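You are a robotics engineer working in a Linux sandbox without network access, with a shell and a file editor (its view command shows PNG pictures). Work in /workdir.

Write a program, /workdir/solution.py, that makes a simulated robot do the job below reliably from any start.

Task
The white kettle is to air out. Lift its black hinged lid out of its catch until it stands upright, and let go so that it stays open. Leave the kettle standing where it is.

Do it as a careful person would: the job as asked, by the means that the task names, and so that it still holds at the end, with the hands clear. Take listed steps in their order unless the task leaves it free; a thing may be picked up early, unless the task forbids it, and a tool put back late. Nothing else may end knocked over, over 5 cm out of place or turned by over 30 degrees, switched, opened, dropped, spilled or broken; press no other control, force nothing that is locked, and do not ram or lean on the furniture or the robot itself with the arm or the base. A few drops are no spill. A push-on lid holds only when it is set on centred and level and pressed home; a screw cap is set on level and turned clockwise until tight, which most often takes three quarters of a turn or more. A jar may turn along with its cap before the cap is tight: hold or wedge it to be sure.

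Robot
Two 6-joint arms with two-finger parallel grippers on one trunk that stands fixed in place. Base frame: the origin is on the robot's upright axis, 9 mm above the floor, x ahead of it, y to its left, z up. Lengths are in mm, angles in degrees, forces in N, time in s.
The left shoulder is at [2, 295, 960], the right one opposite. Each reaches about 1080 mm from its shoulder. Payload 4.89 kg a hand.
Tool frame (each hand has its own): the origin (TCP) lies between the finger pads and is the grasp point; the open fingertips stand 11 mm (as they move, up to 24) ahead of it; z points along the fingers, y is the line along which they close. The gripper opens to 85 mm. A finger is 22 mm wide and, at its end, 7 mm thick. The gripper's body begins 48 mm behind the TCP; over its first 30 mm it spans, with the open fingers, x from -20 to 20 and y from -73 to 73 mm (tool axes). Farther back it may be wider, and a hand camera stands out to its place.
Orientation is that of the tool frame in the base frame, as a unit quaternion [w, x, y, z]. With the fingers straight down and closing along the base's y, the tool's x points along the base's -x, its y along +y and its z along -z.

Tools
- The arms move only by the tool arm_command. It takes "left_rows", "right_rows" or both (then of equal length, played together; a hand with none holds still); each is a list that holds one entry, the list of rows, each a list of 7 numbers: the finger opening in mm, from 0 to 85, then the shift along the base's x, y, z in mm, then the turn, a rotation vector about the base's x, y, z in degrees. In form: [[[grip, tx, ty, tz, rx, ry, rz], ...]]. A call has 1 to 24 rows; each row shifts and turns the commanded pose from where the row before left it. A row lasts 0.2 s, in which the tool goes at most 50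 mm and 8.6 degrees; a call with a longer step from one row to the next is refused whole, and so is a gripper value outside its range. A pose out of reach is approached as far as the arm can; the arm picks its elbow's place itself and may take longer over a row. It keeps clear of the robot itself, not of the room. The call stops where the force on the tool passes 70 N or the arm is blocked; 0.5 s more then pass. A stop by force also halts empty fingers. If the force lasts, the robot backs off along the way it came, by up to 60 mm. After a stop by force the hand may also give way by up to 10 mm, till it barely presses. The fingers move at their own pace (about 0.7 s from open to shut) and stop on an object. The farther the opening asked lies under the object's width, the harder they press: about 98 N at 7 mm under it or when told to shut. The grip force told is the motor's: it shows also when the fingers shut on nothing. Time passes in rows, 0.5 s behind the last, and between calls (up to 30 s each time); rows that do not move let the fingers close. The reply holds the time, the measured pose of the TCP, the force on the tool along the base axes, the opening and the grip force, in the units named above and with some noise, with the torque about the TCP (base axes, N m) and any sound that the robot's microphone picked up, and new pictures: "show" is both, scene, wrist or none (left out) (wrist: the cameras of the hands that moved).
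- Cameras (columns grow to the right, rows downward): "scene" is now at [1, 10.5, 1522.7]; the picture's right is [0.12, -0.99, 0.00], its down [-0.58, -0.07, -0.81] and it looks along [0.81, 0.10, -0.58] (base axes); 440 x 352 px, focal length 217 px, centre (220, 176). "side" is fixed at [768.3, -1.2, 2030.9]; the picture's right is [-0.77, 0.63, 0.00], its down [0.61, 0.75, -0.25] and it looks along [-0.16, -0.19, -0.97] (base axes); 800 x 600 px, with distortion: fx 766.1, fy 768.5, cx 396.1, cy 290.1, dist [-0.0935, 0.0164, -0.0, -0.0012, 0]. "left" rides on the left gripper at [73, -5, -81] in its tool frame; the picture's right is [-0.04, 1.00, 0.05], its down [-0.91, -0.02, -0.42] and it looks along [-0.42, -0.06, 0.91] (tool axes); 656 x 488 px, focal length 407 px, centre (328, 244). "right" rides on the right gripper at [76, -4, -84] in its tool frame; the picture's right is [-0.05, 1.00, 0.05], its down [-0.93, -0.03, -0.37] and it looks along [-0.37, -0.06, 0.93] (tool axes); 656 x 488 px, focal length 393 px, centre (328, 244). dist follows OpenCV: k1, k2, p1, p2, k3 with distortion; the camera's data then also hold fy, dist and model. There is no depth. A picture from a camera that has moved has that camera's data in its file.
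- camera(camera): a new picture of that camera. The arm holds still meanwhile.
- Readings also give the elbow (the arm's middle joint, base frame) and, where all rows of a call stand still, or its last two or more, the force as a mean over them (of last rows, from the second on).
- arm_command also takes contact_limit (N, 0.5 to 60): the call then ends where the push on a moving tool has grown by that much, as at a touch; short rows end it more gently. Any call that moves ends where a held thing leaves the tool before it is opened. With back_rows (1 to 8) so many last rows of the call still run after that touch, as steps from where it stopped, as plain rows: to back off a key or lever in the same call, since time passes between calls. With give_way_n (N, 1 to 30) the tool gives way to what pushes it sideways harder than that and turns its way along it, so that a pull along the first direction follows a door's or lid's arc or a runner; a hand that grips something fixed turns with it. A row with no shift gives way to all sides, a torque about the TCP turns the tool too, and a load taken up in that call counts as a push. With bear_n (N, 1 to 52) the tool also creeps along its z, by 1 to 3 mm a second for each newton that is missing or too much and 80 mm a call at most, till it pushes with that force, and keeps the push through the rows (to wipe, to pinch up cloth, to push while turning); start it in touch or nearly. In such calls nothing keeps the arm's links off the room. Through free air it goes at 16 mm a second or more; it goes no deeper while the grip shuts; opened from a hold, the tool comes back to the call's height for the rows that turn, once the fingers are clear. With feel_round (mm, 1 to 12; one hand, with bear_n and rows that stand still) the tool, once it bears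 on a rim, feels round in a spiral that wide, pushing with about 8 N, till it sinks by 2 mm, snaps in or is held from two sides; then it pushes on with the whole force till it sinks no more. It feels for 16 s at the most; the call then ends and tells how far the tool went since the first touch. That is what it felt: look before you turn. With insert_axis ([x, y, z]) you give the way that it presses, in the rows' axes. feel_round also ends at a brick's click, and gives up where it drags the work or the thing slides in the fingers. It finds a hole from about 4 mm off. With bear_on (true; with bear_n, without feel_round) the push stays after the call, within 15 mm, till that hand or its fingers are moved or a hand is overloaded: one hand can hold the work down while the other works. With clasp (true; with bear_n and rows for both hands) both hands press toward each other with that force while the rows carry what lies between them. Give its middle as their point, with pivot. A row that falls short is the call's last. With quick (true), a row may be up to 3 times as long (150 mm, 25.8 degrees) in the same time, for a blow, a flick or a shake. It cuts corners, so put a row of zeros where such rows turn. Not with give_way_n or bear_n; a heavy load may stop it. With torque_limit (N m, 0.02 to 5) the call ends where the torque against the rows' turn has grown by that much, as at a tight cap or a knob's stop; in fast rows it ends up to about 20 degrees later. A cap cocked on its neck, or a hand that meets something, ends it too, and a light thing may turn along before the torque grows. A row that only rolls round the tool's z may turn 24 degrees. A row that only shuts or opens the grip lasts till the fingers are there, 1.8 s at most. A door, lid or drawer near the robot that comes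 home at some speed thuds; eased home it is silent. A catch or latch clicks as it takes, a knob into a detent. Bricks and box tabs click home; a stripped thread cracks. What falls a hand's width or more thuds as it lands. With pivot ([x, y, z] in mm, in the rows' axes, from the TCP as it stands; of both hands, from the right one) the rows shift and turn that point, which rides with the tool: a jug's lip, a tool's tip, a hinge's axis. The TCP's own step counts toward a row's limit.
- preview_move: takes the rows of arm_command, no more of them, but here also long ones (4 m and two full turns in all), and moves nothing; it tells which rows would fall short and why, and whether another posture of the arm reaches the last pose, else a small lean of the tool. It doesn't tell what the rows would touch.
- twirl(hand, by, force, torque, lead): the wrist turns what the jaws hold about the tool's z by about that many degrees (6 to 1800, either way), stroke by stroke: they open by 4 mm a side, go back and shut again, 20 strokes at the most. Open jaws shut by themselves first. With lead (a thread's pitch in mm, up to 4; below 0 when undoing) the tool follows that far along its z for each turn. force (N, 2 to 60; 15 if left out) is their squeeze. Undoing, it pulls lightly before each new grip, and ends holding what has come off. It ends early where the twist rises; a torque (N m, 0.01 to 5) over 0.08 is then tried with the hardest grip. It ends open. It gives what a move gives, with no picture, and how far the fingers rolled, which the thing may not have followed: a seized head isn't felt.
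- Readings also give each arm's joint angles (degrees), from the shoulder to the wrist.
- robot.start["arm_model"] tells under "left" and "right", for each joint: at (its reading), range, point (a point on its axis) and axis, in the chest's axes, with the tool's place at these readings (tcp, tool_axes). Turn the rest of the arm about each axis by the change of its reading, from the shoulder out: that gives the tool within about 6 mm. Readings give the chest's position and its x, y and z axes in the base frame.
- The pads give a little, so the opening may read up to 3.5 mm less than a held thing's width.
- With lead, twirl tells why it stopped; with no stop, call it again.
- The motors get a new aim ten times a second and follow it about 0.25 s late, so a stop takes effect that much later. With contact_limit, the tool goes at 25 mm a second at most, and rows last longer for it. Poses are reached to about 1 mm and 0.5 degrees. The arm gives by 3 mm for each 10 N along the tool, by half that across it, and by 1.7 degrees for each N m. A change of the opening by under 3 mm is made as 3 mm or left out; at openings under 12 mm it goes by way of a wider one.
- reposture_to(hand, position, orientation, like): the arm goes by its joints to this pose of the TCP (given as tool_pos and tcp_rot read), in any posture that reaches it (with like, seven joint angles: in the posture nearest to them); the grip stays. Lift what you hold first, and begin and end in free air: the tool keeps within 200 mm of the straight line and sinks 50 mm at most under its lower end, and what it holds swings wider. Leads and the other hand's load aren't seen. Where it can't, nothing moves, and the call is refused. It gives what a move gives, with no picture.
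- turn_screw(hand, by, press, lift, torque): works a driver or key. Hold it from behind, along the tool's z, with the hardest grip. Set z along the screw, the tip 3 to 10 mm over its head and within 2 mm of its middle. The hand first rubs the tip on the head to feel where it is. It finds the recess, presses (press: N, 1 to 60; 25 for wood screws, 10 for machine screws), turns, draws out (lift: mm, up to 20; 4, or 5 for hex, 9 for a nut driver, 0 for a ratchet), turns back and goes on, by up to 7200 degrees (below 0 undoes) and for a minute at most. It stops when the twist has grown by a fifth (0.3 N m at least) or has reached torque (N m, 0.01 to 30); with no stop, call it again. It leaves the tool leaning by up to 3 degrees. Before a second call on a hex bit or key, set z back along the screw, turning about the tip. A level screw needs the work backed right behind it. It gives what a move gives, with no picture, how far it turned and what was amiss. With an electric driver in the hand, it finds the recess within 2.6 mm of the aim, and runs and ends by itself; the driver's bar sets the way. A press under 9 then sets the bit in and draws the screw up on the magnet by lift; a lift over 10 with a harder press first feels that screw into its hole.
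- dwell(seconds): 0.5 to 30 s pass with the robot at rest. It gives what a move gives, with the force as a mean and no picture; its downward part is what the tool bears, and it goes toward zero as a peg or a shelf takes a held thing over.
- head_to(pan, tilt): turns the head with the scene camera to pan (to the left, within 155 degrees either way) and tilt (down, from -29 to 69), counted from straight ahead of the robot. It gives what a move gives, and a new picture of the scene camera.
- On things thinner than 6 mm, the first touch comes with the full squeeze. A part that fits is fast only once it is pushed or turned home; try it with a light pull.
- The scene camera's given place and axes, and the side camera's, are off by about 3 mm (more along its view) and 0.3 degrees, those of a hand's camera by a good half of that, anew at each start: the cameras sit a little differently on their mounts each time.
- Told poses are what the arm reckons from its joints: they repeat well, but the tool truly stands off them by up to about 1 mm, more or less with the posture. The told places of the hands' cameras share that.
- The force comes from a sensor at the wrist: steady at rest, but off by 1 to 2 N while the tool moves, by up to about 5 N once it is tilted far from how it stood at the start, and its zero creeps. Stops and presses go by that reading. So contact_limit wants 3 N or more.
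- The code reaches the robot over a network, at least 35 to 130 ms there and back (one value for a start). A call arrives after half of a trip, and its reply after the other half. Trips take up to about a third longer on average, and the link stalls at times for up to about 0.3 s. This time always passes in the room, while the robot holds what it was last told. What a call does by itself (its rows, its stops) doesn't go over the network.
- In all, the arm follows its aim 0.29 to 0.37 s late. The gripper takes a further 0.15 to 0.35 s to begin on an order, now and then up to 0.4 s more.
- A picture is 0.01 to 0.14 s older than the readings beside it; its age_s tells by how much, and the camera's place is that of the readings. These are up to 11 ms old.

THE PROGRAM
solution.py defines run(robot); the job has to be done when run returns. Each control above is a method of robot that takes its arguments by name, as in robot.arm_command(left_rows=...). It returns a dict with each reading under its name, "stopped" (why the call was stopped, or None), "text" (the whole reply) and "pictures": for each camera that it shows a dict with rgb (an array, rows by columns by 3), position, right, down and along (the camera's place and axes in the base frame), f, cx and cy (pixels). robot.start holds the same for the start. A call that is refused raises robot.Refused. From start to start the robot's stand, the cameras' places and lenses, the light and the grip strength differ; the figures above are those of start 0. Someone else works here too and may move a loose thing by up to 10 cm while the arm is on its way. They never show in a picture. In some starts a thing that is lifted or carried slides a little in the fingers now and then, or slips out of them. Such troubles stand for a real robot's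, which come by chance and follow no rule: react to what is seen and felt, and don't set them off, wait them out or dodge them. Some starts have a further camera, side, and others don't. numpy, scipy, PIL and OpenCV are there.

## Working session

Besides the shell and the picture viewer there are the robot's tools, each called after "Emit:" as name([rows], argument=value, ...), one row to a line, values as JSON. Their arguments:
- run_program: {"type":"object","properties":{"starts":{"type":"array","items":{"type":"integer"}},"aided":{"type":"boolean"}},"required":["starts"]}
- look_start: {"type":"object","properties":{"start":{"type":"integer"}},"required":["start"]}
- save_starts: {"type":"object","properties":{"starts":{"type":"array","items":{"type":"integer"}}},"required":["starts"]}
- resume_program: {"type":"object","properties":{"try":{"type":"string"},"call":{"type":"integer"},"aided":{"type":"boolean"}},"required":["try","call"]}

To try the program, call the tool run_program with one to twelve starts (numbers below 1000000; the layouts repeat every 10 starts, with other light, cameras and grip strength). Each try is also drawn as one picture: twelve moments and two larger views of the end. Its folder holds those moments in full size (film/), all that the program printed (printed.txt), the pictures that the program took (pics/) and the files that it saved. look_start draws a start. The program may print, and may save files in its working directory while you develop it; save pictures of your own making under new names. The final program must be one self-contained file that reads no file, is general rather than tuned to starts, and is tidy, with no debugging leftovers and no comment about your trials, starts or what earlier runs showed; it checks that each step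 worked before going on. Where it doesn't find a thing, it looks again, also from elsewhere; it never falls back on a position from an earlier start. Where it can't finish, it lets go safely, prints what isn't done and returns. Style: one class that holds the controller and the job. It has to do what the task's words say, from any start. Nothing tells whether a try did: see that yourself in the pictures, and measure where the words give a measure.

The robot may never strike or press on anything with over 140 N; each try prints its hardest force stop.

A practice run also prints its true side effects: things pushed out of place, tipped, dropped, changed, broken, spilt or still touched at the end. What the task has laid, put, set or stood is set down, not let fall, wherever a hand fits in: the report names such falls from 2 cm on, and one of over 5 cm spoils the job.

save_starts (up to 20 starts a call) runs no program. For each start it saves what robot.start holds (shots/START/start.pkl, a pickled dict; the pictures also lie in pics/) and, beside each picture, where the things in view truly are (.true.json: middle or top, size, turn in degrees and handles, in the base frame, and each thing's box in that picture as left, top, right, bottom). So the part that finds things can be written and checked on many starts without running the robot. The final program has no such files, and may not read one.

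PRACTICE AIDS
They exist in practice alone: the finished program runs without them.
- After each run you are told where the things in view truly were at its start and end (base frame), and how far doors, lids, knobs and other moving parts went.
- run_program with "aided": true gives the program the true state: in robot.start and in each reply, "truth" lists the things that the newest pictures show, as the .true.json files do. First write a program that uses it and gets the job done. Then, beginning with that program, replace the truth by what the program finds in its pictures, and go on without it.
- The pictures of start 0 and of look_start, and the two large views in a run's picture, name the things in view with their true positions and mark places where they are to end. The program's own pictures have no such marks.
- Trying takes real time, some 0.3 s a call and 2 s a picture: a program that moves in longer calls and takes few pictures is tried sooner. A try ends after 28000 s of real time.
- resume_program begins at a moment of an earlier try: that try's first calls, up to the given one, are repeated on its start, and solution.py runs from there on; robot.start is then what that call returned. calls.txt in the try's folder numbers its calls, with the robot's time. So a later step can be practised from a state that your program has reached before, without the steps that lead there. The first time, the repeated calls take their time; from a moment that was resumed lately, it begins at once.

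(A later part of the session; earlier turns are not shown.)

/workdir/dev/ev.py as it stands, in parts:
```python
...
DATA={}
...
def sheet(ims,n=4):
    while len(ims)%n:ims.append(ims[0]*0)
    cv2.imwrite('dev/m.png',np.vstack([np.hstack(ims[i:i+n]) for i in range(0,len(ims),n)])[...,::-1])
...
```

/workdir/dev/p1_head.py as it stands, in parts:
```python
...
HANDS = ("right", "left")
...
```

View /workdir/dev/m.png

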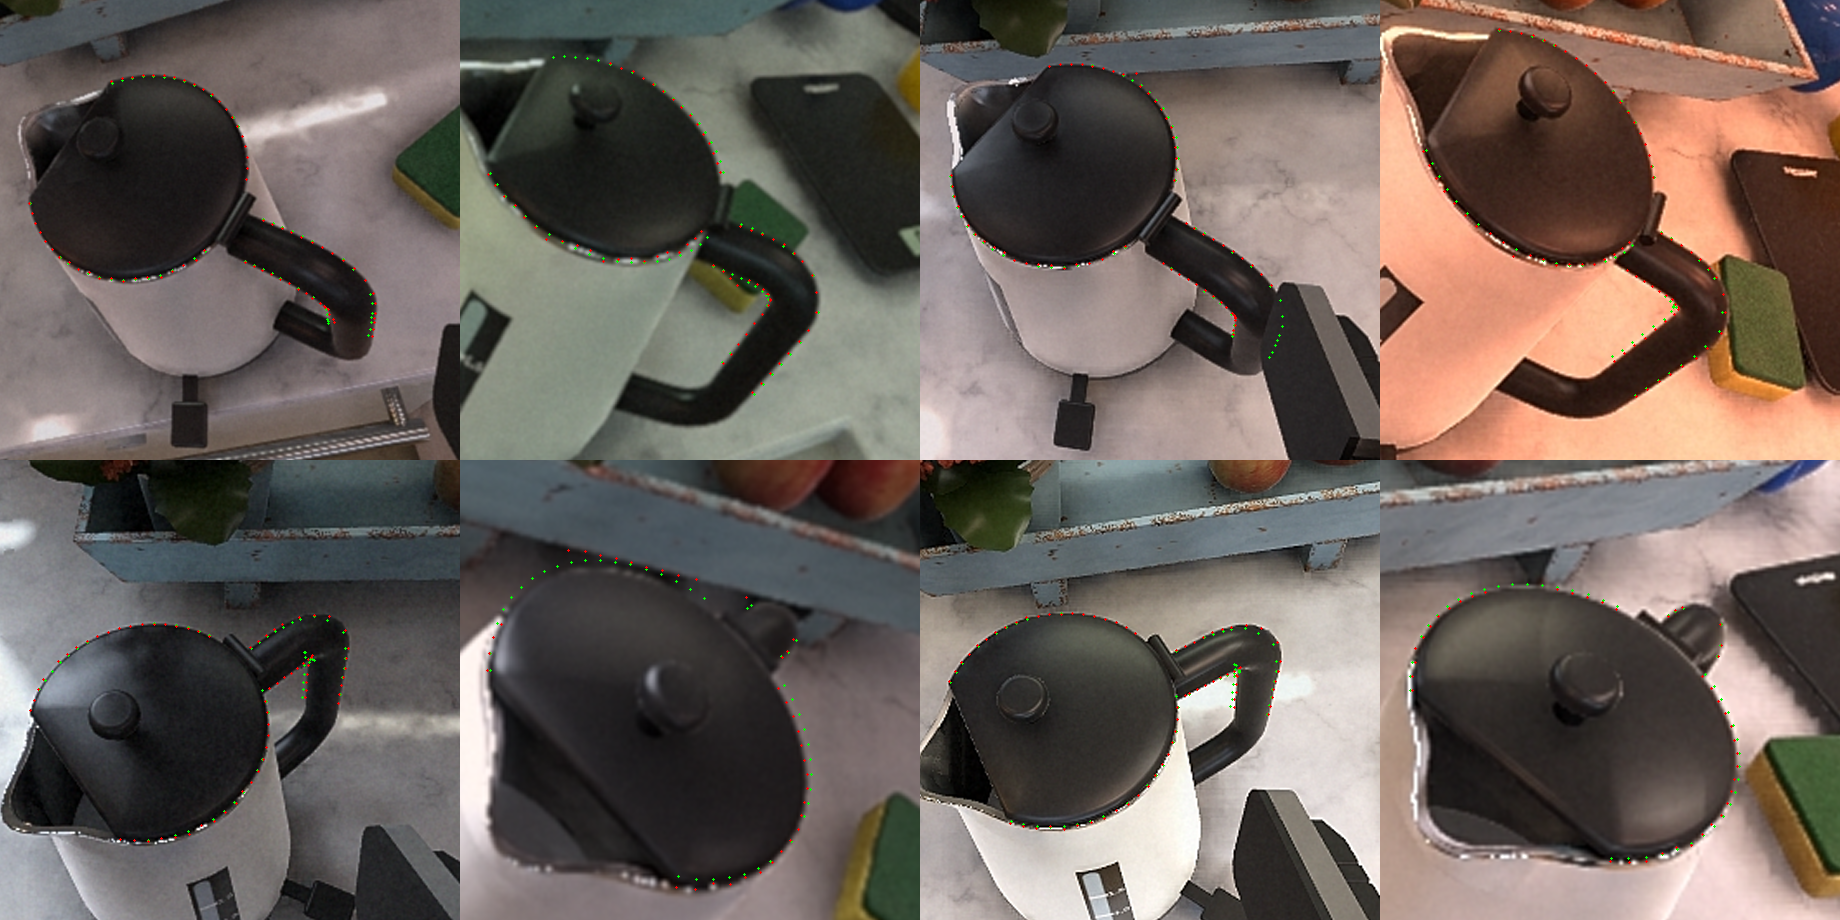

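```bash
cd /workdir; ls; ls dev runs; cat dev/p1_head.py dev/p2_ctrl.py
```

```text
dev
pics
runs
shots
solution.py
start0
dev:
base.py
ev.py
kin.py
m.png
mont.py
p1_head.py
p2_ctrl.py
p3_see.py
p4_plan.py
p5_aided.py
p6_res.py
scenes.png
sides.png
t1.py
t2.py
t3.py
t4.py
t5.py
vis.py

runs:
002_start2
003_start2
004_start0
004_start1
004_start2
004_start3
004_start4
004_start5
004_start6
004_start7
004_start8
004_start9
005_start0
005_start8
006_start0
006_start3
006_start6
006_start8
007_start1
007_start10
007_start12
007_start13
007_start17
007_start19
007_start4
007_start5
008_start13
009_start13
010_start1
"""Air out the kettle: one hand holds it down by its spout, the other swings the lid up by its knob.

The kettle's frame has its origin in the middle of the shut lid, level with the hinge. Its x runs
along the hinge, its y toward the spout and its z up. Lengths are in mm, angles in degrees.
"""
import itertools
from collections import namedtuple

import cv2
import numpy as np
from scipy.ndimage import map_coordinates
from scipy.spatial.distance import cdist
from scipy.spatial.transform import Rotation

HANDS = ("right", "left")
SIDE = {"right": -1, "left": 1}
UP = np.array([0.0, 0.0, 1.0])

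# The kettle's shape, in its own frame.
LID_RADIUS = 58.5
LID_ROUNDING = 3.5
HANDLE_RADIUS = 11.5
LID_FRONT = 43.5
LID_TRAVEL = 82.0
HINGE = np.array([0.0, -58.0, 0.0])
KNOB = np.array([0.0, 16.5, 23.0])
KNOB_WIDTH = 23.5
SPOUT = np.array([0.0, 74.0, -3.0])
HANDLE = np.array([(0, -68, -20), (0, -78, -19), (0, -88, -19), (0, -98, -21), (0, -107, -25),
                   (0, -116, -37), (0, -119, -55), (0, -120, -75), (0, -121, -95),
                   (0, -121, -115)], float)

# The hand, in its tool frame.
FINGERTIP = 24.0
FINGER_HALF_WIDTH = 11.0
FINGER_BACK = 11.0
KNOB_INSET = 8.0
OPEN_WIDE, OPEN_AT_KNOB, SHUT_ON_KNOB, SHUT = 85.0, 40.0, 15.0, 0.0

HOLD_FORCE, HOLD_FORCE_MAX, PULL_MAX = 22.0, 55.0, 55.0
ATTEMPTS = 5

Kettle = namedtuple("Kettle", "x y z yaw scale")
Pose = namedtuple("Pose", "pos rot")
Grasp = namedtuple("Grasp", "hand pose")


def unit(v):
    return v / np.linalg.norm(v, axis=-1, keepdims=True)


def turn(axis, degrees):
    """Rotation matrix about a unit axis; several angles give a stack of them."""
    return Rotation.from_rotvec(np.multiply.outer(degrees, axis), degrees=True).as_matrix()


def aim(azimuth, pitch, roll=0.0):
    """Axes whose z heads for the azimuth, pitched down; x is uppermost at a roll of 0."""
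    return Rotation.from_euler("ZYZ", [azimuth, 90 + pitch, 180 + roll], degrees=True).as_matrix()


def place(kettle, points):
    """Points of the kettle's frame in the base frame."""
    return kettle.scale * np.asarray(points) @ turn(UP, kettle.yaw).T + kettle[:3]


def hinge_of(kettle):
    """A point on the hinge, and the axis about which the lid opens."""
    return place(kettle, HINGE), turn(UP, kettle.yaw)[:, 0]


def swung(kettle, pose, degrees):
    """The pose (or stack of poses) carried along by the lid as it opens."""
    point, axis = hinge_of(kettle)
    rot = turn(axis, degrees)
    return Pose(point + (pose.pos - point) @ rot.T, rot @ pose.rot)


def backed(pose, back, up):
    """The pose drawn back along the fingers and raised."""
    return Pose(pose.pos - back * pose.rot[..., 2] + up * UP, pose.rot)


class KettleOpener:
    """Finds the kettle, plans both hands, opens the lid and checks that it stands."""

    def __init__(self, robot):
        self.robot = robot
        self.state = robot.start
        self.opening = {hand: OPEN_WIDE for hand in HANDS}
        self.arms = {hand: self.read_arm(hand) for hand in HANDS}
        self.ways_out = {}

    # ---- Kinematics ----

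    def read_arm(self, hand):
        """The arm's joints in the base frame and its camera in the tool frame."""
        model = self.state["arm_model"][hand]
        chest, axes = np.array(self.state["chest position"]), np.array(self.state["chest axes"])
        used = np.linalg.norm(model["axis"], axis=1) > 0.5
        tool, picture = self.pose(hand), self.state["pictures"][hand]
        lens = np.column_stack([-picture["down"], picture["right"], picture["along"]])
        return {
            "used": used,
            "at": np.array(model["at"])[used],
            "range": np.array(model["range"])[used],
            "points": chest + np.array(model["point"])[used] @ axes,
            "axes": unit(np.array(model["axis"])[used] @ axes),
            "tool": Pose(chest + model["tcp"] @ axes, (model["tool_axes"] @ axes).T),
            "camera": Pose((picture["position"] - tool.pos) @ tool.rot, tool.rot.T @ lens),
        }

    def forward(self, hand, joints):
        """Tool poses, joint points and joint axes for rows of joint angles."""
        arm = self.arms[hand]
        rot, shift = np.tile(np.eye(3), (len(joints), 1, 1)), np.zeros((len(joints), 3))
        points, axes = [], []
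        for point, axis, angles in zip(arm["points"], arm["axes"], (joints - arm["at"]).T):
            points.append(rot @ point + shift)
            axes.append(rot @ axis)
            rot = rot @ turn(axis, angles)
            shift = points[-1] - rot @ point
        tool = Pose(rot @ arm["tool"].pos + shift, rot @ arm["tool"].rot)
        return tool, np.stack(points, 1), np.stack(axes, 1)

    def inverse(self, hand, goals, seed=None):
        """Joint angles for a stack of poses, and by how many degrees they are within reach."""
        arm = self.arms[hand]
        joints = np.tile(arm["at"], (len(goals.pos), 1)) if seed is None else seed.copy()
        low, high = arm["range"].T.copy()
        low[2], low[4], high[4] = 12, 18, 162  # short of a straight elbow or wrist
        for _ in range(30):
            tool, points, axes = self.forward(hand, joints)
            x, y, z = np.moveaxis(tool.rot, 2, 0)
            roll = np.arctan2(np.sum(y * goals.rot[..., 0], 1), np.sum(x * goals.rot[..., 0], 1))
            error = np.hstack([(goals.pos - tool.pos) / 300,
                               np.cross(z, goals.rot[..., 2]) + roll[:, None] * z])
            slopes = np.concatenate([np.cross(axes, tool.pos[:, None] - points) / 300, axes], 2)
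            normal = slopes @ slopes.transpose(0, 2, 1) + 2e-3 * np.eye(6)
            step = np.degrees(np.linalg.solve(normal, slopes @ error[..., None])[..., 0])
            joints += step / np.maximum(1, np.abs(step[:, :5]).max(1, keepdims=True) / 20)
            joints[:, :5] = np.clip(joints, low, high)[:, :5]
        if seed is None:
            joints[:, 5] = (joints[:, 5] + 180) % 360 - 180
        spare = (np.minimum(joints - low, high - joints) * [1, 1, 1, 1, 1, 2]).min(1)
        reached = np.linalg.norm(error, axis=1) < 3e-3
        return np.clip(joints, low, high), np.where(reached, spare, -1.0)

    # ---- Readings and moves ----

    def pose(self, hand):
        w, x, y, z = self.state[hand + "_tcp_rot"]
        return Pose(np.array(self.state[hand + "_tool_pos"]),
                    Rotation.from_quat([x, y, z, w]).as_matrix())

    def force(self, hand):
        return np.array(self.state.get(hand + "_mean force", self.state[hand + "_force"]))

    def send(self, hand, steps, **options):
        """Plays steps (shift and turn). Tells whether they ran to their end."""
        rows = [[self.opening[hand], *map(float, step)] for step in steps]
        for first in range(0, len(rows), 24):
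            self.state = self.robot.arm_command(
                **{hand + "_rows": [rows[first:first + 24]]}, **options)
            if self.state["stopped"]:
                return False
        return True

    def follow(self, hand, poses, pace=35.0, rest=0, **options):
        """Makes the motion that leads through the poses, at so many mm a row."""
        steps = []
        for start, end in zip(poses, poses[1:]):
            shift = end.pos - start.pos
            spin = Rotation.from_matrix(end.rot @ start.rot.T).as_rotvec(degrees=True)
            count = int(max(np.linalg.norm(shift) / pace, np.linalg.norm(spin) / 8.0)) + 1
            steps += [np.r_[shift, spin] / count] * count
        return self.send(hand, steps + [np.zeros(6)] * rest, **options)

    def shift(self, hand, by, **options):
        here = self.pose(hand)
        return self.follow(hand, [here, Pose(here.pos + by, here.rot)], **options)

    def grip(self, hand, opening):
        self.opening[hand] = opening
        self.send(hand, [np.zeros(6)])

    def travel(self, hand, goal):
        """Goes through free air, evenly in every joint, so that the arm keeps its posture."""
        end, _ = self.inverse(hand, Pose(goal.pos[None], goal.rot[None]))
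        start = np.array(self.state[hand + "_joint angles"])[self.arms[hand]["used"]]
        count = int(np.abs(end[0] - start).max() / 12) + 2
        path, _, _ = self.forward(hand, np.linspace(start, end[0], count)[1:])
        poses = [self.pose(hand)] + [Pose(*pair) for pair in zip(*path)]
        self.require(self.follow(hand, poses), f"the {hand} arm was stopped on its way")

    @staticmethod
    def require(condition, trouble):
        if not condition:
            raise RuntimeError(trouble)

    def point_camera(self, hand, target, azimuth, pitch, distance):
        """Puts the hand's camera, upright as far as the wrist allows, where it sees the target."""
        camera = self.arms[hand]["camera"]
        lenses = np.array([aim(azimuth, pitch - lower, -SIDE[hand] * roll)
                           for lower in (0, 6, 12, 18) for roll in range(0, 91, 15)])
        rot = lenses @ camera.rot.T
        pos = target - distance * lenses[..., 2] - rot @ camera.pos
        joints, spare = self.inverse(hand, Pose(pos, rot))
        best = np.argmax(np.minimum(spare, 15) * (joints[:, 5] < 0))
        self.require(spare[best] > 0, f"the {hand} camera can't be brought to bear")
        self.travel(hand, Pose(pos[best], rot[best]))
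```

```bash
cd /workdir; cat dev/p3_see.py dev/p4_plan.py
```

```text
    # ---- Seeing ----

    def take(self, camera):
        """A new picture, with its brightness as "grey"."""
        picture = self.robot.camera(camera=camera)["pictures"][camera]
        grey = np.asarray(picture["rgb"], np.float32).mean(2)
        return {**picture, "grey": cv2.GaussianBlur(grey, (0, 0), 0.7)}

    @staticmethod
    def project(picture, points):
        rays = points - picture["position"]
        depth = np.maximum(rays @ picture["along"], 1.0)[..., None]
        across = np.stack([rays @ picture["right"], rays @ picture["down"]], -1)
        return picture["f"] * across / depth + [picture["cx"], picture["cy"]]

    @staticmethod
    def brightness(picture, pixels):
        """Brightness at these pixels; NaN outside the picture."""
        return map_coordinates(picture["grey"], [pixels[..., 1], pixels[..., 0]],
                               order=1, cval=np.nan)

    def shade(self, picture, points):
        """Log brightness where these points appear, so that differences ignore the lighting."""
        return np.log(10 + self.brightness(picture, self.project(picture, points)))

    def dark_tops(self, pictures, count=6):
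        """The places within reach that look most like a black disc on a white body."""
        spots = np.mgrid[550:1150:12.0, -480:481:12.0, 980:1230:12.0].reshape(3, -1).T
        ring = turn(UP, np.arange(0, 360, 36))[..., 0]
        scores = np.full(len(spots), np.inf)
        for picture in pictures:
            lid = self.shade(picture, spots[:, None] + np.vstack([46 * ring, 20 * ring[::2]]))
            around = self.shade(picture, spots[:, None] + 74 * ring)
            facing = unit((picture["position"] - spots) * [1, 1, 0])
            wall = [spots + 64 * facing @ turn(UP, angle).T - drop * UP
                    for angle in (-45, 0, 45) for drop in (25, 55)]
            body = self.shade(picture, np.stack(wall, 1))
            score = (body.mean(1) + around.mean(1)) / 2 - lid.mean(1) - body.std(1) - lid.std(1)
            kept = score > 0.1
            spots, scores = spots[kept], np.minimum(scores, score)[kept]
        found = []
        while len(spots) and len(found) < count:
            found.append(spots[np.argmax(scores)])
            kept = np.linalg.norm(spots - found[-1], axis=1) > 35
            spots, scores = spots[kept], scores[kept]
        return found

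    @staticmethod
    def outline(kettle, eye, lid_angle=0.0):
        """The black parts' outline as seen from the eye: points, outward directions, and
        which of them are the lid's (the others are the handle's)."""
        eye = (eye - kettle[:3]) @ turn(UP, kettle.yaw) / kettle.scale
        spokes = turn(UP, np.arange(-69, 250, 6))[..., 0]
        rim = (LID_RADIUS - LID_ROUNDING) * spokes
        front = rim[:, 1] > LID_FRONT - LID_ROUNDING
        rim[front, 1], spokes[front] = LID_FRONT - LID_ROUNDING, (0, 1, 0)
        shown = ~front | (lid_angle > 0)  # shut, the front edge lies over the dark spout
        lift = turn([1, 0, 0], lid_angle)
        rim, spokes = HINGE + (rim[shown] - HINGE) @ lift.T, spokes[shown] @ lift.T
        off_lid = unit(np.cross(np.cross(lift[:, 2], spokes), eye - rim))
        off_lid *= np.sign(np.sum(off_lid * spokes, 1, keepdims=True))
        tube = np.vstack([np.linspace(a, b, 2, endpoint=False) for a, b in zip(HANDLE, HANDLE[1:])])
        off_tube = unit(np.cross(np.gradient(tube, axis=0), eye - tube))
        outward = np.vstack([off_lid, off_tube, -off_tube])
        on_lid = np.arange(len(outward)) < len(rim)
        radii = np.where(on_lid, LID_ROUNDING, HANDLE_RADIUS)
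        points = np.vstack([rim, tube, tube]) + radii[:, None] * outward
        beside = points + 3 * outward
        sight = beside + np.multiply.outer(np.arange(0, 250, 5), unit(eye - beside))
        in_body = np.linalg.norm(sight[..., :2], axis=2) < 63 - sight[..., 2] / 10
        seen = on_lid | ~np.any(in_body & (sight[..., 2] < 6), 0)
        return place(kettle, points[seen]), outward[seen] @ turn(UP, kettle.yaw).T, on_lid[seen]

    def edges(self, picture, points, outward, reach):
        """Looks across an outline, so many mm either way, for the step from dark to light.

        Gives the steps' pixels, the outline's normals in the picture, how many mm outside the
        outline the steps lie, and their contrast."""
        pixels = self.project(picture, points)
        normals = self.project(picture, points + outward) - pixels
        offsets = np.arange(-reach - 2, reach + 2.1, 0.25)
        line = self.brightness(picture, pixels[:, None] + offsets[:, None] * normals[:, None])
        rise = np.nan_to_num(line[:, 12:-4] - line[:, 4:-12])
        contrast = np.nan_to_num(np.log((10 + line[:, 16:]) / (10 + line[:, :-16])))
        offsets = offsets[8:-8]
        best = np.argmax(rise * np.clip(contrast, 0, 0.5) / (1 + (offsets / reach) ** 2), 1)
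        return (pixels + offsets[best, None] * normals, unit(normals), offsets[best],
                contrast[np.arange(len(best)), best])

    def matches(self, picture, kettle, lid_angle=0.0, reach=5.0):
        """How well each point of the lid's outline, and of the handle's, lies on an edge."""
        points, outward, on_lid = self.outline(kettle, picture["position"], lid_angle)
        _, _, offsets, contrast = self.edges(picture, points, outward, reach)
        match = np.clip(contrast / 0.35, 0, 1) * np.exp(-(2 * offsets / reach) ** 2)
        return match[on_lid], match[~on_lid]

    def agreement(self, pictures, kettle, reach=5.0):
        """The shares of the lid's outline and of the handle's that the pictures bear out."""
        parts = zip(*(self.matches(picture, kettle, reach=reach) for picture in pictures))
        return [np.sum(match) / max(len(match), 20) for match in map(np.concatenate, parts)]

    def refine(self, pictures, kettle, reaches=(14, 10, 7, 5, 4, 3, 3), level_known=False):
        """Moves the kettle's model until its outline lies on the pictures' edges."""
        nudges = np.diag([1, 1, 1, 1, 0.01])
        for reach in reaches:
            slopes = [np.diag([0.3, 0.3, 100, 0.3, 100] if level_known else [0.3] * 5),
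                      [[0, 0, 0, 0, 3]]]
            misses = [np.zeros(5), [300 * (1 - kettle.scale)]]
            for picture in pictures:
                points, outward, _ = self.outline(kettle, picture["position"])
                found, normals, offsets, contrast = self.edges(picture, points, outward, reach)
                trust = np.clip(contrast / 0.5, 0, 1) * np.clip(1 - (offsets / reach) ** 2, 0, 1)
                normals = normals * trust[:, None]
                pixels = self.project(picture, points)
                own = (points - kettle[:3]) @ turn(UP, kettle.yaw) / kettle.scale
                moved = [self.project(picture, place(Kettle(*nudged), own))
                         for nudged in kettle + nudges]
                slopes.append(np.sum((moved - pixels) * normals, 2).T)
                misses.append(np.sum((found - pixels) * normals, 1))
            step = np.linalg.lstsq(np.vstack(slopes), np.concatenate(misses), rcond=None)[0]
            kettle = Kettle(*(kettle + step @ nudges))
        return kettle

    def detect(self, pictures):
        """The kettle that these pictures show, or None."""
        best, best_score = None, 0.45
        for spot in self.dark_tops(pictures):
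            turned = [Kettle(*spot, yaw, 1.0) for yaw in range(-180, 180, 8)]
            turned.sort(key=lambda guess: -self.agreement(pictures, guess, reach=16)[1])
            for guess in turned[:3]:
                kettle = self.refine(pictures, guess)
                lid, handle = self.agreement(pictures, kettle)
                if np.sqrt(lid * handle) > best_score and abs(kettle.scale - 1) < 0.12:
                    best, best_score = kettle, np.sqrt(lid * handle)
            if best_score > 0.65:
                break
        return best

    # ---- Planning ----

    @staticmethod
    def hand_balls(opening):
        """Balls (x, y, z, radius) that fill the hand and its camera, in the tool frame."""
        joint = opening / 2 + 7.5
        outer = [(joint, -21), (joint + 9, -24), *np.linspace((joint + 17, -27), (58, -70), 5)]
        quarter = [(5, opening / 2 + 6, z, 7) for z in (-10, 0, 10, 18)]
        quarter += [(8, y, z, 7.5) for y, z in outer]
        quarter += [(13, y, z, 7) for y, z in np.linspace((joint, -21), (13, -70), 6)]
        fingers = [np.multiply(quarter, (x, y, 1, 1)) for x in (1, -1) for y in (1, -1)]
        body = [(0, 0, z, 40) for z in range(-105, -290, -25)] + [(80, -5, -94, 34)]
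        return np.vstack(fingers + [body])

    @staticmethod
    def kettle_balls(kettle):
        """Balls that fill the kettle's body, rim and handle, in the base frame."""
        rim = turn(UP, np.arange(0, 360, 15)) @ [52, 0, -12]
        handle = np.vstack([HANDLE, (0, -124, -18)])
        centres = np.vstack([[(0, 0, -70), (0, 0, -105), (0, 0, -140)], rim, handle])
        radii = [66, 70, 75] + [9] * len(rim) + [17] * len(handle)
        return np.column_stack([place(kettle, centres), radii])

    @staticmethod
    def carried(balls, pos, rot):
        return np.column_stack([balls[:, :3] @ rot.T + pos, balls[:, 3]])

    @staticmethod
    def gap(some, others):
        return (cdist(some[:, :3], others[:, :3]) - some[:, 3:] - others[:, 3]).min()

    def knob_grasps(self, hand, kettle):
        """(pose, margin, cost) of the grasps with which the hand can follow the whole swing."""
        choices = list(itertools.product(range(-60, 61, 5), (12, 20, 30, 40), (0, 180)))
        rot = np.array([aim(*choice) for choice in choices])
        inset = [KNOB_INSET - FINGER_HALF_WIDTH, 0, FINGERTIP - KNOB_INSET]
        pos = place(kettle, KNOB) - [aim(*choice[:2]) @ inset for choice in choices]
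        joints, margins = None, np.inf
        for angle in np.linspace(0, LID_TRAVEL + 4, 4):
            end = swung(kettle, Pose(pos, rot), angle)
            joints, spare = self.inverse(hand, end, joints)
            margins = np.minimum(margins, spare)
        balls, body = self.hand_balls(OPEN_AT_KNOB), self.kettle_balls(kettle)
        grasps = []
        for i in np.flatnonzero(margins > 0):
            _, pitch, roll = choices[i]
            room = self.gap(self.carried(balls, end.pos[i], end.rot[i]), body)
            skew = abs(rot[i, :, 1] @ hinge_of(kettle)[1])
            cost = 2 * skew + abs(pitch - 33) / 12 + roll / 60
            grasps.append((Pose(pos[i], rot[i]), min(margins[i], room - 5), cost))
        return grasps

    def spout_holds(self, hand, kettle):
        """(pose, margin) of the poses that lay the back of the shut fingers on the spout."""
        spout_way = turn(UP, kettle.yaw)[:, 1]
        rot = np.array([aim(azimuth, 10, -90 * SIDE[hand]) for azimuth in range(-80, 81, 5)])
        pos = place(kettle, SPOUT) + FINGER_BACK * UP - (FINGERTIP - 7) * rot[..., 2]
        _, spare = self.inverse(hand, backed(Pose(pos, rot), 0, 20))
        from_outside = rot[..., 2] @ spout_way < 0.1
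        return [(Pose(pos[i], rot[i]), spare[i]) for i in np.flatnonzero(from_outside & (spare > 0))]

    def plan(self, kettle):
        """The grasp on the knob and the hold on the spout that leave the most room."""
        open_hand, shut_hand = self.hand_balls(OPEN_AT_KNOB), self.hand_balls(SHUT)
        plans = []
        for lifter, holder in itertools.permutations(HANDS):
            holds = self.spout_holds(holder, kettle)
            for grasp, margin, cost in self.knob_grasps(lifter, kettle):
                balls = self.carried(open_hand, *grasp)
                for hold, spare in holds:
                    if SIDE[lifter] * (hold.rot[1, 2] - grasp.rot[1, 2]) < 0:
                        continue  # the arms would cross
                    room = self.gap(balls, self.carried(shut_hand, *hold))
                    if room > 5 and margin > 0:
                        worth = min(room, 14) + min(margin, 20) / 2.5 + min(spare, 15) / 3 - cost
                        plans.append((worth, Grasp(lifter, grasp), Grasp(holder, hold)))
        self.require(plans, "the hands can't reach the knob and the spout together")
        return max(plans, key=lambda plan: plan[0])[1:]
```

```bash
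cd /workdir; cat dev/p5_aided.py dev/p6_res.py dev/ev.py dev/mont.py
```

```text
    def truth(self,cam):
        r=self.robot.camera(camera=cam);T=[t for t in r['truth'] if t['name']=='kettle lid'][0]
        self.log.append((self.tag,cam,r['pictures'][cam],T))
        ax=unit(np.array(T['axis']));u=np.cross(UP,ax);c=np.array(T['pivot'])+58*u
        self.now=T['now']
        return Kettle(*c,np.degrees(np.arctan2(ax[1],ax[0])),1.)
    def moment(self,hand,kettle):
        p,ax=hinge_of(kettle)
        return -ax@(np.cross(self.pose(hand).pos-p,self.force(hand))/1000+self.state[hand+'_wrist_torque'])
    def views(self,k,tag):
        self.opening['left']=85
        self.point_camera('left',place(k,[0,0,0]),-50,42,400)
        self.opening['right']=85
        self.point_camera('right',place(k,[0,0,0]),15,60,320)
        self.tag=tag;self.truth('left');return self.truth('right')
    def run(self):
        import pickle
        np.set_printoptions(precision=1,suppress=True,linewidth=200)
        self.log=[]
        try:self.job()
        finally:pickle.dump(self.log,open('log.pkl','wb'))
    def job(self):
        for h in HANDS:self.point_camera(h,np.array([900,0,1080.]),-SIDE[h]*35,40,520)
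        self.tag='survey'
        for c in('scene','left','right'):k=self.truth(c)
        k0=k=self.views(k,'near')
        (h,g),(o,hp)=self.plan(k)
        d=lambda R:(round(np.degrees(np.arctan2(R[1,2],R[0,2]))-k.yaw),round(-np.degrees(np.arcsin(R[2,2]))),R[2,0]>0)
        print(h,*d(g.rot),o,*d(hp.rot))
        self.opening[o]=SHUT
        self.travel(o,backed(hp,50,60))
        self.follow(o,[self.pose(o),backed(hp,0,15)],pace=15,rest=3);f1=self.force(o)
        self.shift(o,-25*UP,pace=2,contact_limit=5);print('touch',self.pose(o).pos-hp.pos,end=' ')
        for i in range(6):
            f=(self.force(o)-f1)[2]
            if f>HOLD_FORCE-3:break
            self.shift(o,-UP*min(6,(HOLD_FORCE-f)/2.5),pace=2,rest=2)
        print(i,self.pose(o).pos-hp.pos,self.force(o)-f1)
        self.tag='held';k=self.truth(h)
        self.opening[h]=OPEN_AT_KNOB
        self.travel(h,backed(g,110,70))
        self.follow(h,[self.pose(h),backed(g,10,28)],pace=20,rest=3);f0=self.force(h);m0=self.moment(h,k)
        ok=self.follow(h,[self.pose(h),g],pace=4,contact_limit=6)
        print('at knob',ok,self.pose(h).pos-g.pos,self.force(h)-f0,end=' ')
        self.tag='knob';self.truth(h)
        self.grip(h,SHUT_ON_KNOB);print(self.state[h+'_grip_width'],self.state[h+'_gripper_force'],self.force(h)-f0,self.force(o)-f1)
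        t0=0;L=[]
        for th in[2,4,6,8,12,45,74,*np.arange(80,95,1.5)]:
            ok=self.follow(h,[swung(k,g,t) for t in np.linspace(t0,th,2+int(th-t0)//4)],rest=2);t0=th
            m=self.moment(h,k)-m0
            L.append('%g:%.1f/%.0f/%.0f'%(th,m,np.linalg.norm(self.force(h)-f0),np.linalg.norm(self.pose(h).pos-swung(k,g,th).pos)))
            if not ok:L.append(self.state['stopped']);break
            if th==74:mb=m
            if th>74 and m>mb+.6:break
        self.tag='top';k2=self.truth(h);print(*L,'now',self.now,np.array(k2)-k0)
        self.follow(h,[swung(k,g,th),swung(k,g,th-1.5)])
        self.grip(h,OPEN_AT_KNOB)
        self.tag='released';self.truth(h);print('released',self.now,end=' ')
        p=self.pose(h);n=turn(hinge_of(k)[1],th)@UP
        self.follow(h,[p,Pose(p.pos+15*n-15*p.rot[:,2],p.rot),backed(Pose(p.pos+15*n,p.rot),120,40)],pace=15)
        p=self.pose(o);self.follow(o,[p,backed(p,0,30),backed(p,60,70)],pace=10)
        k=self.views(k,'open');print('end',self.now,np.array(k)-k0)
def run(robot):
    KettleOpener(robot).run()
def run(robot):
    np.set_printoptions(precision=1,suppress=True,linewidth=200)
    s=KettleOpener.__new__(KettleOpener);s.robot=robot;s.state=robot.start;s.log=[];s.tag='';s.opening={'left':0,'right':40}
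    h,o='right','left'
    s.send(h,[np.zeros(6)]*3)
    k=s.truth(h);K=turn(UP,k.yaw);g=s.pose(h);f0=s.force(h);m0=s.moment(h,k);t00=np.array(s.state[h+'_wrist_torque']);l0=s.pose(o)
    s.grip(h,GRIP);t0=0
    def lead(t):
        p=swung(k,g,t).pos;w=swung(k,g,min(t,2+t/3));return Pose(np.r_[(w.pos[:2]*2+p[:2])/3,p[2]],w.rot)
    def rep(th):
        p=s.pose(h);k2=s.truth(h)
        print(th,'pos',(p.pos-g.pos)@K,'rot',(Rotation.from_matrix(p.rot@g.rot.T).as_rotvec(degrees=True)@K)[0].round(1),'F',(s.force(h)-f0)@K,'M%.2f'%(s.moment(h,k)-m0),s.state[h+'_grip_width'],s.state[h+'_gripper_force'],'L',s.force(o)@K,s.now,(np.array(k2)-k)[:3]@K,*[l for l in s.state['text'].split('\n') if not l.startswith(('left','right','chest','head','clock','truth','pic'))])
    def press(P):
        s.shift(o,(s.force(o)-P*UP)*[.15,.15,.55],pace=4,rest=2)
    for th in np.arange(3,37,3.):
        press(np.clip(20-(s.force(h)-f0)[2]*1.1,25,56))
        ok=s.follow(h,[lead(t0),lead(th)],rest=2);t0=th
        rep(th)
        if not ok or s.now>3:break
    if s.now>3:
        s.follow(h,[lead(th),swung(k,g,th)],rest=2);rep(th);press(22);rep(th)
        for th in(50,72,78,81):
            s.follow(h,[swung(k,g,t) for t in np.linspace(t0,th,2+int(th-t0)//4)],rest=2);t0=th;rep(th)
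import sys,pickle,glob,time;sys.path[:0]=['.','dev']
exec(''.join(open(f'dev/{n}.py').read() for n in('p1_head','p2_ctrl','p3_see')))
np.set_printoptions(precision=2,suppress=True,linewidth=200)
o=KettleOpener.__new__(KettleOpener)
def prep(p): return {**p,'grey':cv2.GaussianBlur(np.asarray(p['rgb'],np.float32).mean(2),(0,0),.7)}
def tk(T):
    ax=unit(np.array(T['axis']));u=np.cross(UP,ax);c=np.array(T['pivot'])+58*u
    if T['now']<1:c=(c+T['centre'])/2
    return Kettle(*c,np.degrees(np.arctan2(ax[1],ax[0])),1.)
DATA={}
for f in sorted(glob.glob('runs/*/log.pkl')):
    DATA[f.split('/')[1]]={(t,c):(prep(p),T) for t,c,p,T in pickle.load(open(f,'rb'))}
def draw(p,k,ang=0,half=130,sz=460):
    pts,out,_=o.outline(k,p['position'],ang);px=o.project(p,pts);fd,_,off,con=o.edges(p,pts,out,4)
    c=px.mean(0);half=np.abs(px-c).max()*1.15;s=sz/2/half
    im=cv2.warpAffine(p['rgb'],np.array([[s,0,sz/2-s*c[0]],[0,s,sz/2-s*c[1]]]),(sz,sz),flags=cv2.INTER_CUBIC)
    for a,b,cc in zip(px,fd,con):
        cv2.circle(im,tuple(((a-c)*s+sz/2).round().astype(int)),1,(0,255,0),-1)
        if cc>.25:cv2.circle(im,tuple(((b-c)*s+sz/2).round().astype(int)),1,(255,0,0),-1)
    return im
def sheet(ims,n=4):
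    while len(ims)%n:ims.append(ims[0]*0)
    cv2.imwrite('dev/m.png',np.vstack([np.hstack(ims[i:i+n]) for i in range(0,len(ims),n)])[...,::-1])
if __name__=='__main__':
  ims=[]
  for n,D in DATA.items():
    print(n,end=' ')
    for tag in('survey','near'):
        P=[D[tag,c][0] for c in HANDS];t=tk(D[tag,'right'][1]);t0=time.time()
        sp=o.dark_tops(P);k=o.detect(P)
        print(tag,[int(np.linalg.norm(s-t[:3])) for s in sp[:2]],None if k is None else (np.array(k)-t),k and np.array(o.agreement(P,k)),'%.1fs'%(time.time()-t0),end=' | ')
    print()
    ims+=[draw(p,k or t) for p in P]
  sheet(ims[:8])
import sys,cv2,numpy as np
out=sys.argv[1];n=int(sys.argv[2]);sc=float(sys.argv[3]);fs=sys.argv[4:]
ims=[]
for f in fs:
    im=cv2.imread(f)
    if not ims: sz=(int(im.shape[1]*sc),int(im.shape[0]*sc))
    im=cv2.resize(im,sz,interpolation=cv2.INTER_AREA)
    cv2.putText(im,f.replace('runs/','').replace('pics/','')[:-4],(4,14),0,0.45,(0,255,255),1)
    ims.append(im)
while len(ims)%n: ims.append(ims[0]*0)
cv2.imwrite(out,np.vstack([np.hstack(ims[i:i+n]) for i in range(0,len(ims),n)]))
```

```bash
cd /workdir; python3 dev/ev.py; cat > dev/e2.py <<'E'
exec(open('dev/ev.py').read().split("if __name__")[0])
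ims=[]
for n,tag in(('006_start6','survey'),('007_start4','survey'),('007_start19','survey'),('007_start13','near'),('007_start17','near'),('007_start5','near')):
    for c in HANDS: ims.append(cv2.resize(DATA[n][tag,c][0]['rgb'],None,fx=.7,fy=.7))
sheet(ims,4)
E
python3 dev/e2.py
```

```text
006_start0 survey [18, 249] [ 5.13  1.48 -1.37  0.71  0.01] [0.83 0.92] 0.7s | near [8, 263] [ 3.75  0.91 -0.29  0.45  0.01] [0.81 0.85] 0.5s | 
006_start3 survey [218, 17] [-3.    4.61  5.31  0.79  0.  ] [0.71 0.93] 0.7s | near [8, 192] [-0.29  4.93  3.86  0.37  0.  ] [0.9  0.77] 0.5s | 
006_start6 survey [] None None 0.4s | near [9, 220] [0.65 3.96 1.58 0.23 0.01] [0.73 0.7 ] 0.5s | 
006_start8 survey [12, 50] [-1.65  2.74  2.    0.96  0.01] [0.74 0.8 ] 0.6s | near [17, 25] [-1.91  4.88  2.77  0.53  0.01] [0.86 0.74] 0.6s | 
007_start1 survey [11, 72] [-1.65  1.52  1.32  0.78  0.  ] [0.79 0.85] 0.6s | near [14, 59] [-2.34  3.5   3.23  0.35  0.01] [0.86 0.87] 0.5s | 
007_start10 survey [34, 266] [ 4.21  2.56 -4.42  0.88  0.  ] [0.78 0.53] 0.8s | near [18, 263] [ 4.38  2.25 -4.49  0.63  0.02] [0.81 0.73] 0.6s | 
007_start12 survey [5, 31] [2.87 3.1  0.32 0.86 0.01] [0.67 0.82] 0.5s | near [10, 290] [3.09 2.77 0.51 0.25 0.01] [0.84 0.8 ] 0.5s | 
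007_start13 survey [28, 150] [-2.28 -0.03  3.43  0.51  0.  ] [0.73 0.91] 0.6s | near [] None None 0.4s | 
007_start17 survey [250, 12] [-0.47  0.35 -0.8   1.45  0.01] [0.65 0.88] 0.7s | near [265, 235] None None 0.7s | 
007_start19 survey [404, 403] None None 0.7s | near [9, 43] [0.   2.78 0.11 0.57 0.01] [0.87 0.78] 0.6s | 
007_start4 survey [] None None 0.4s | near [13, 33] [ 3.34  1.04 -1.79  0.78  0.02] [0.71 0.7 ] 0.6s | 
007_start5 survey [13, 392] [ 2.44  5.94 -3.28  1.76  0.  ] [0.69 0.83] 0.6s | near [26, 278] [ 3.47  3.86 -4.84  0.7   0.02] [0.86 0.71] 0.6s | 
```

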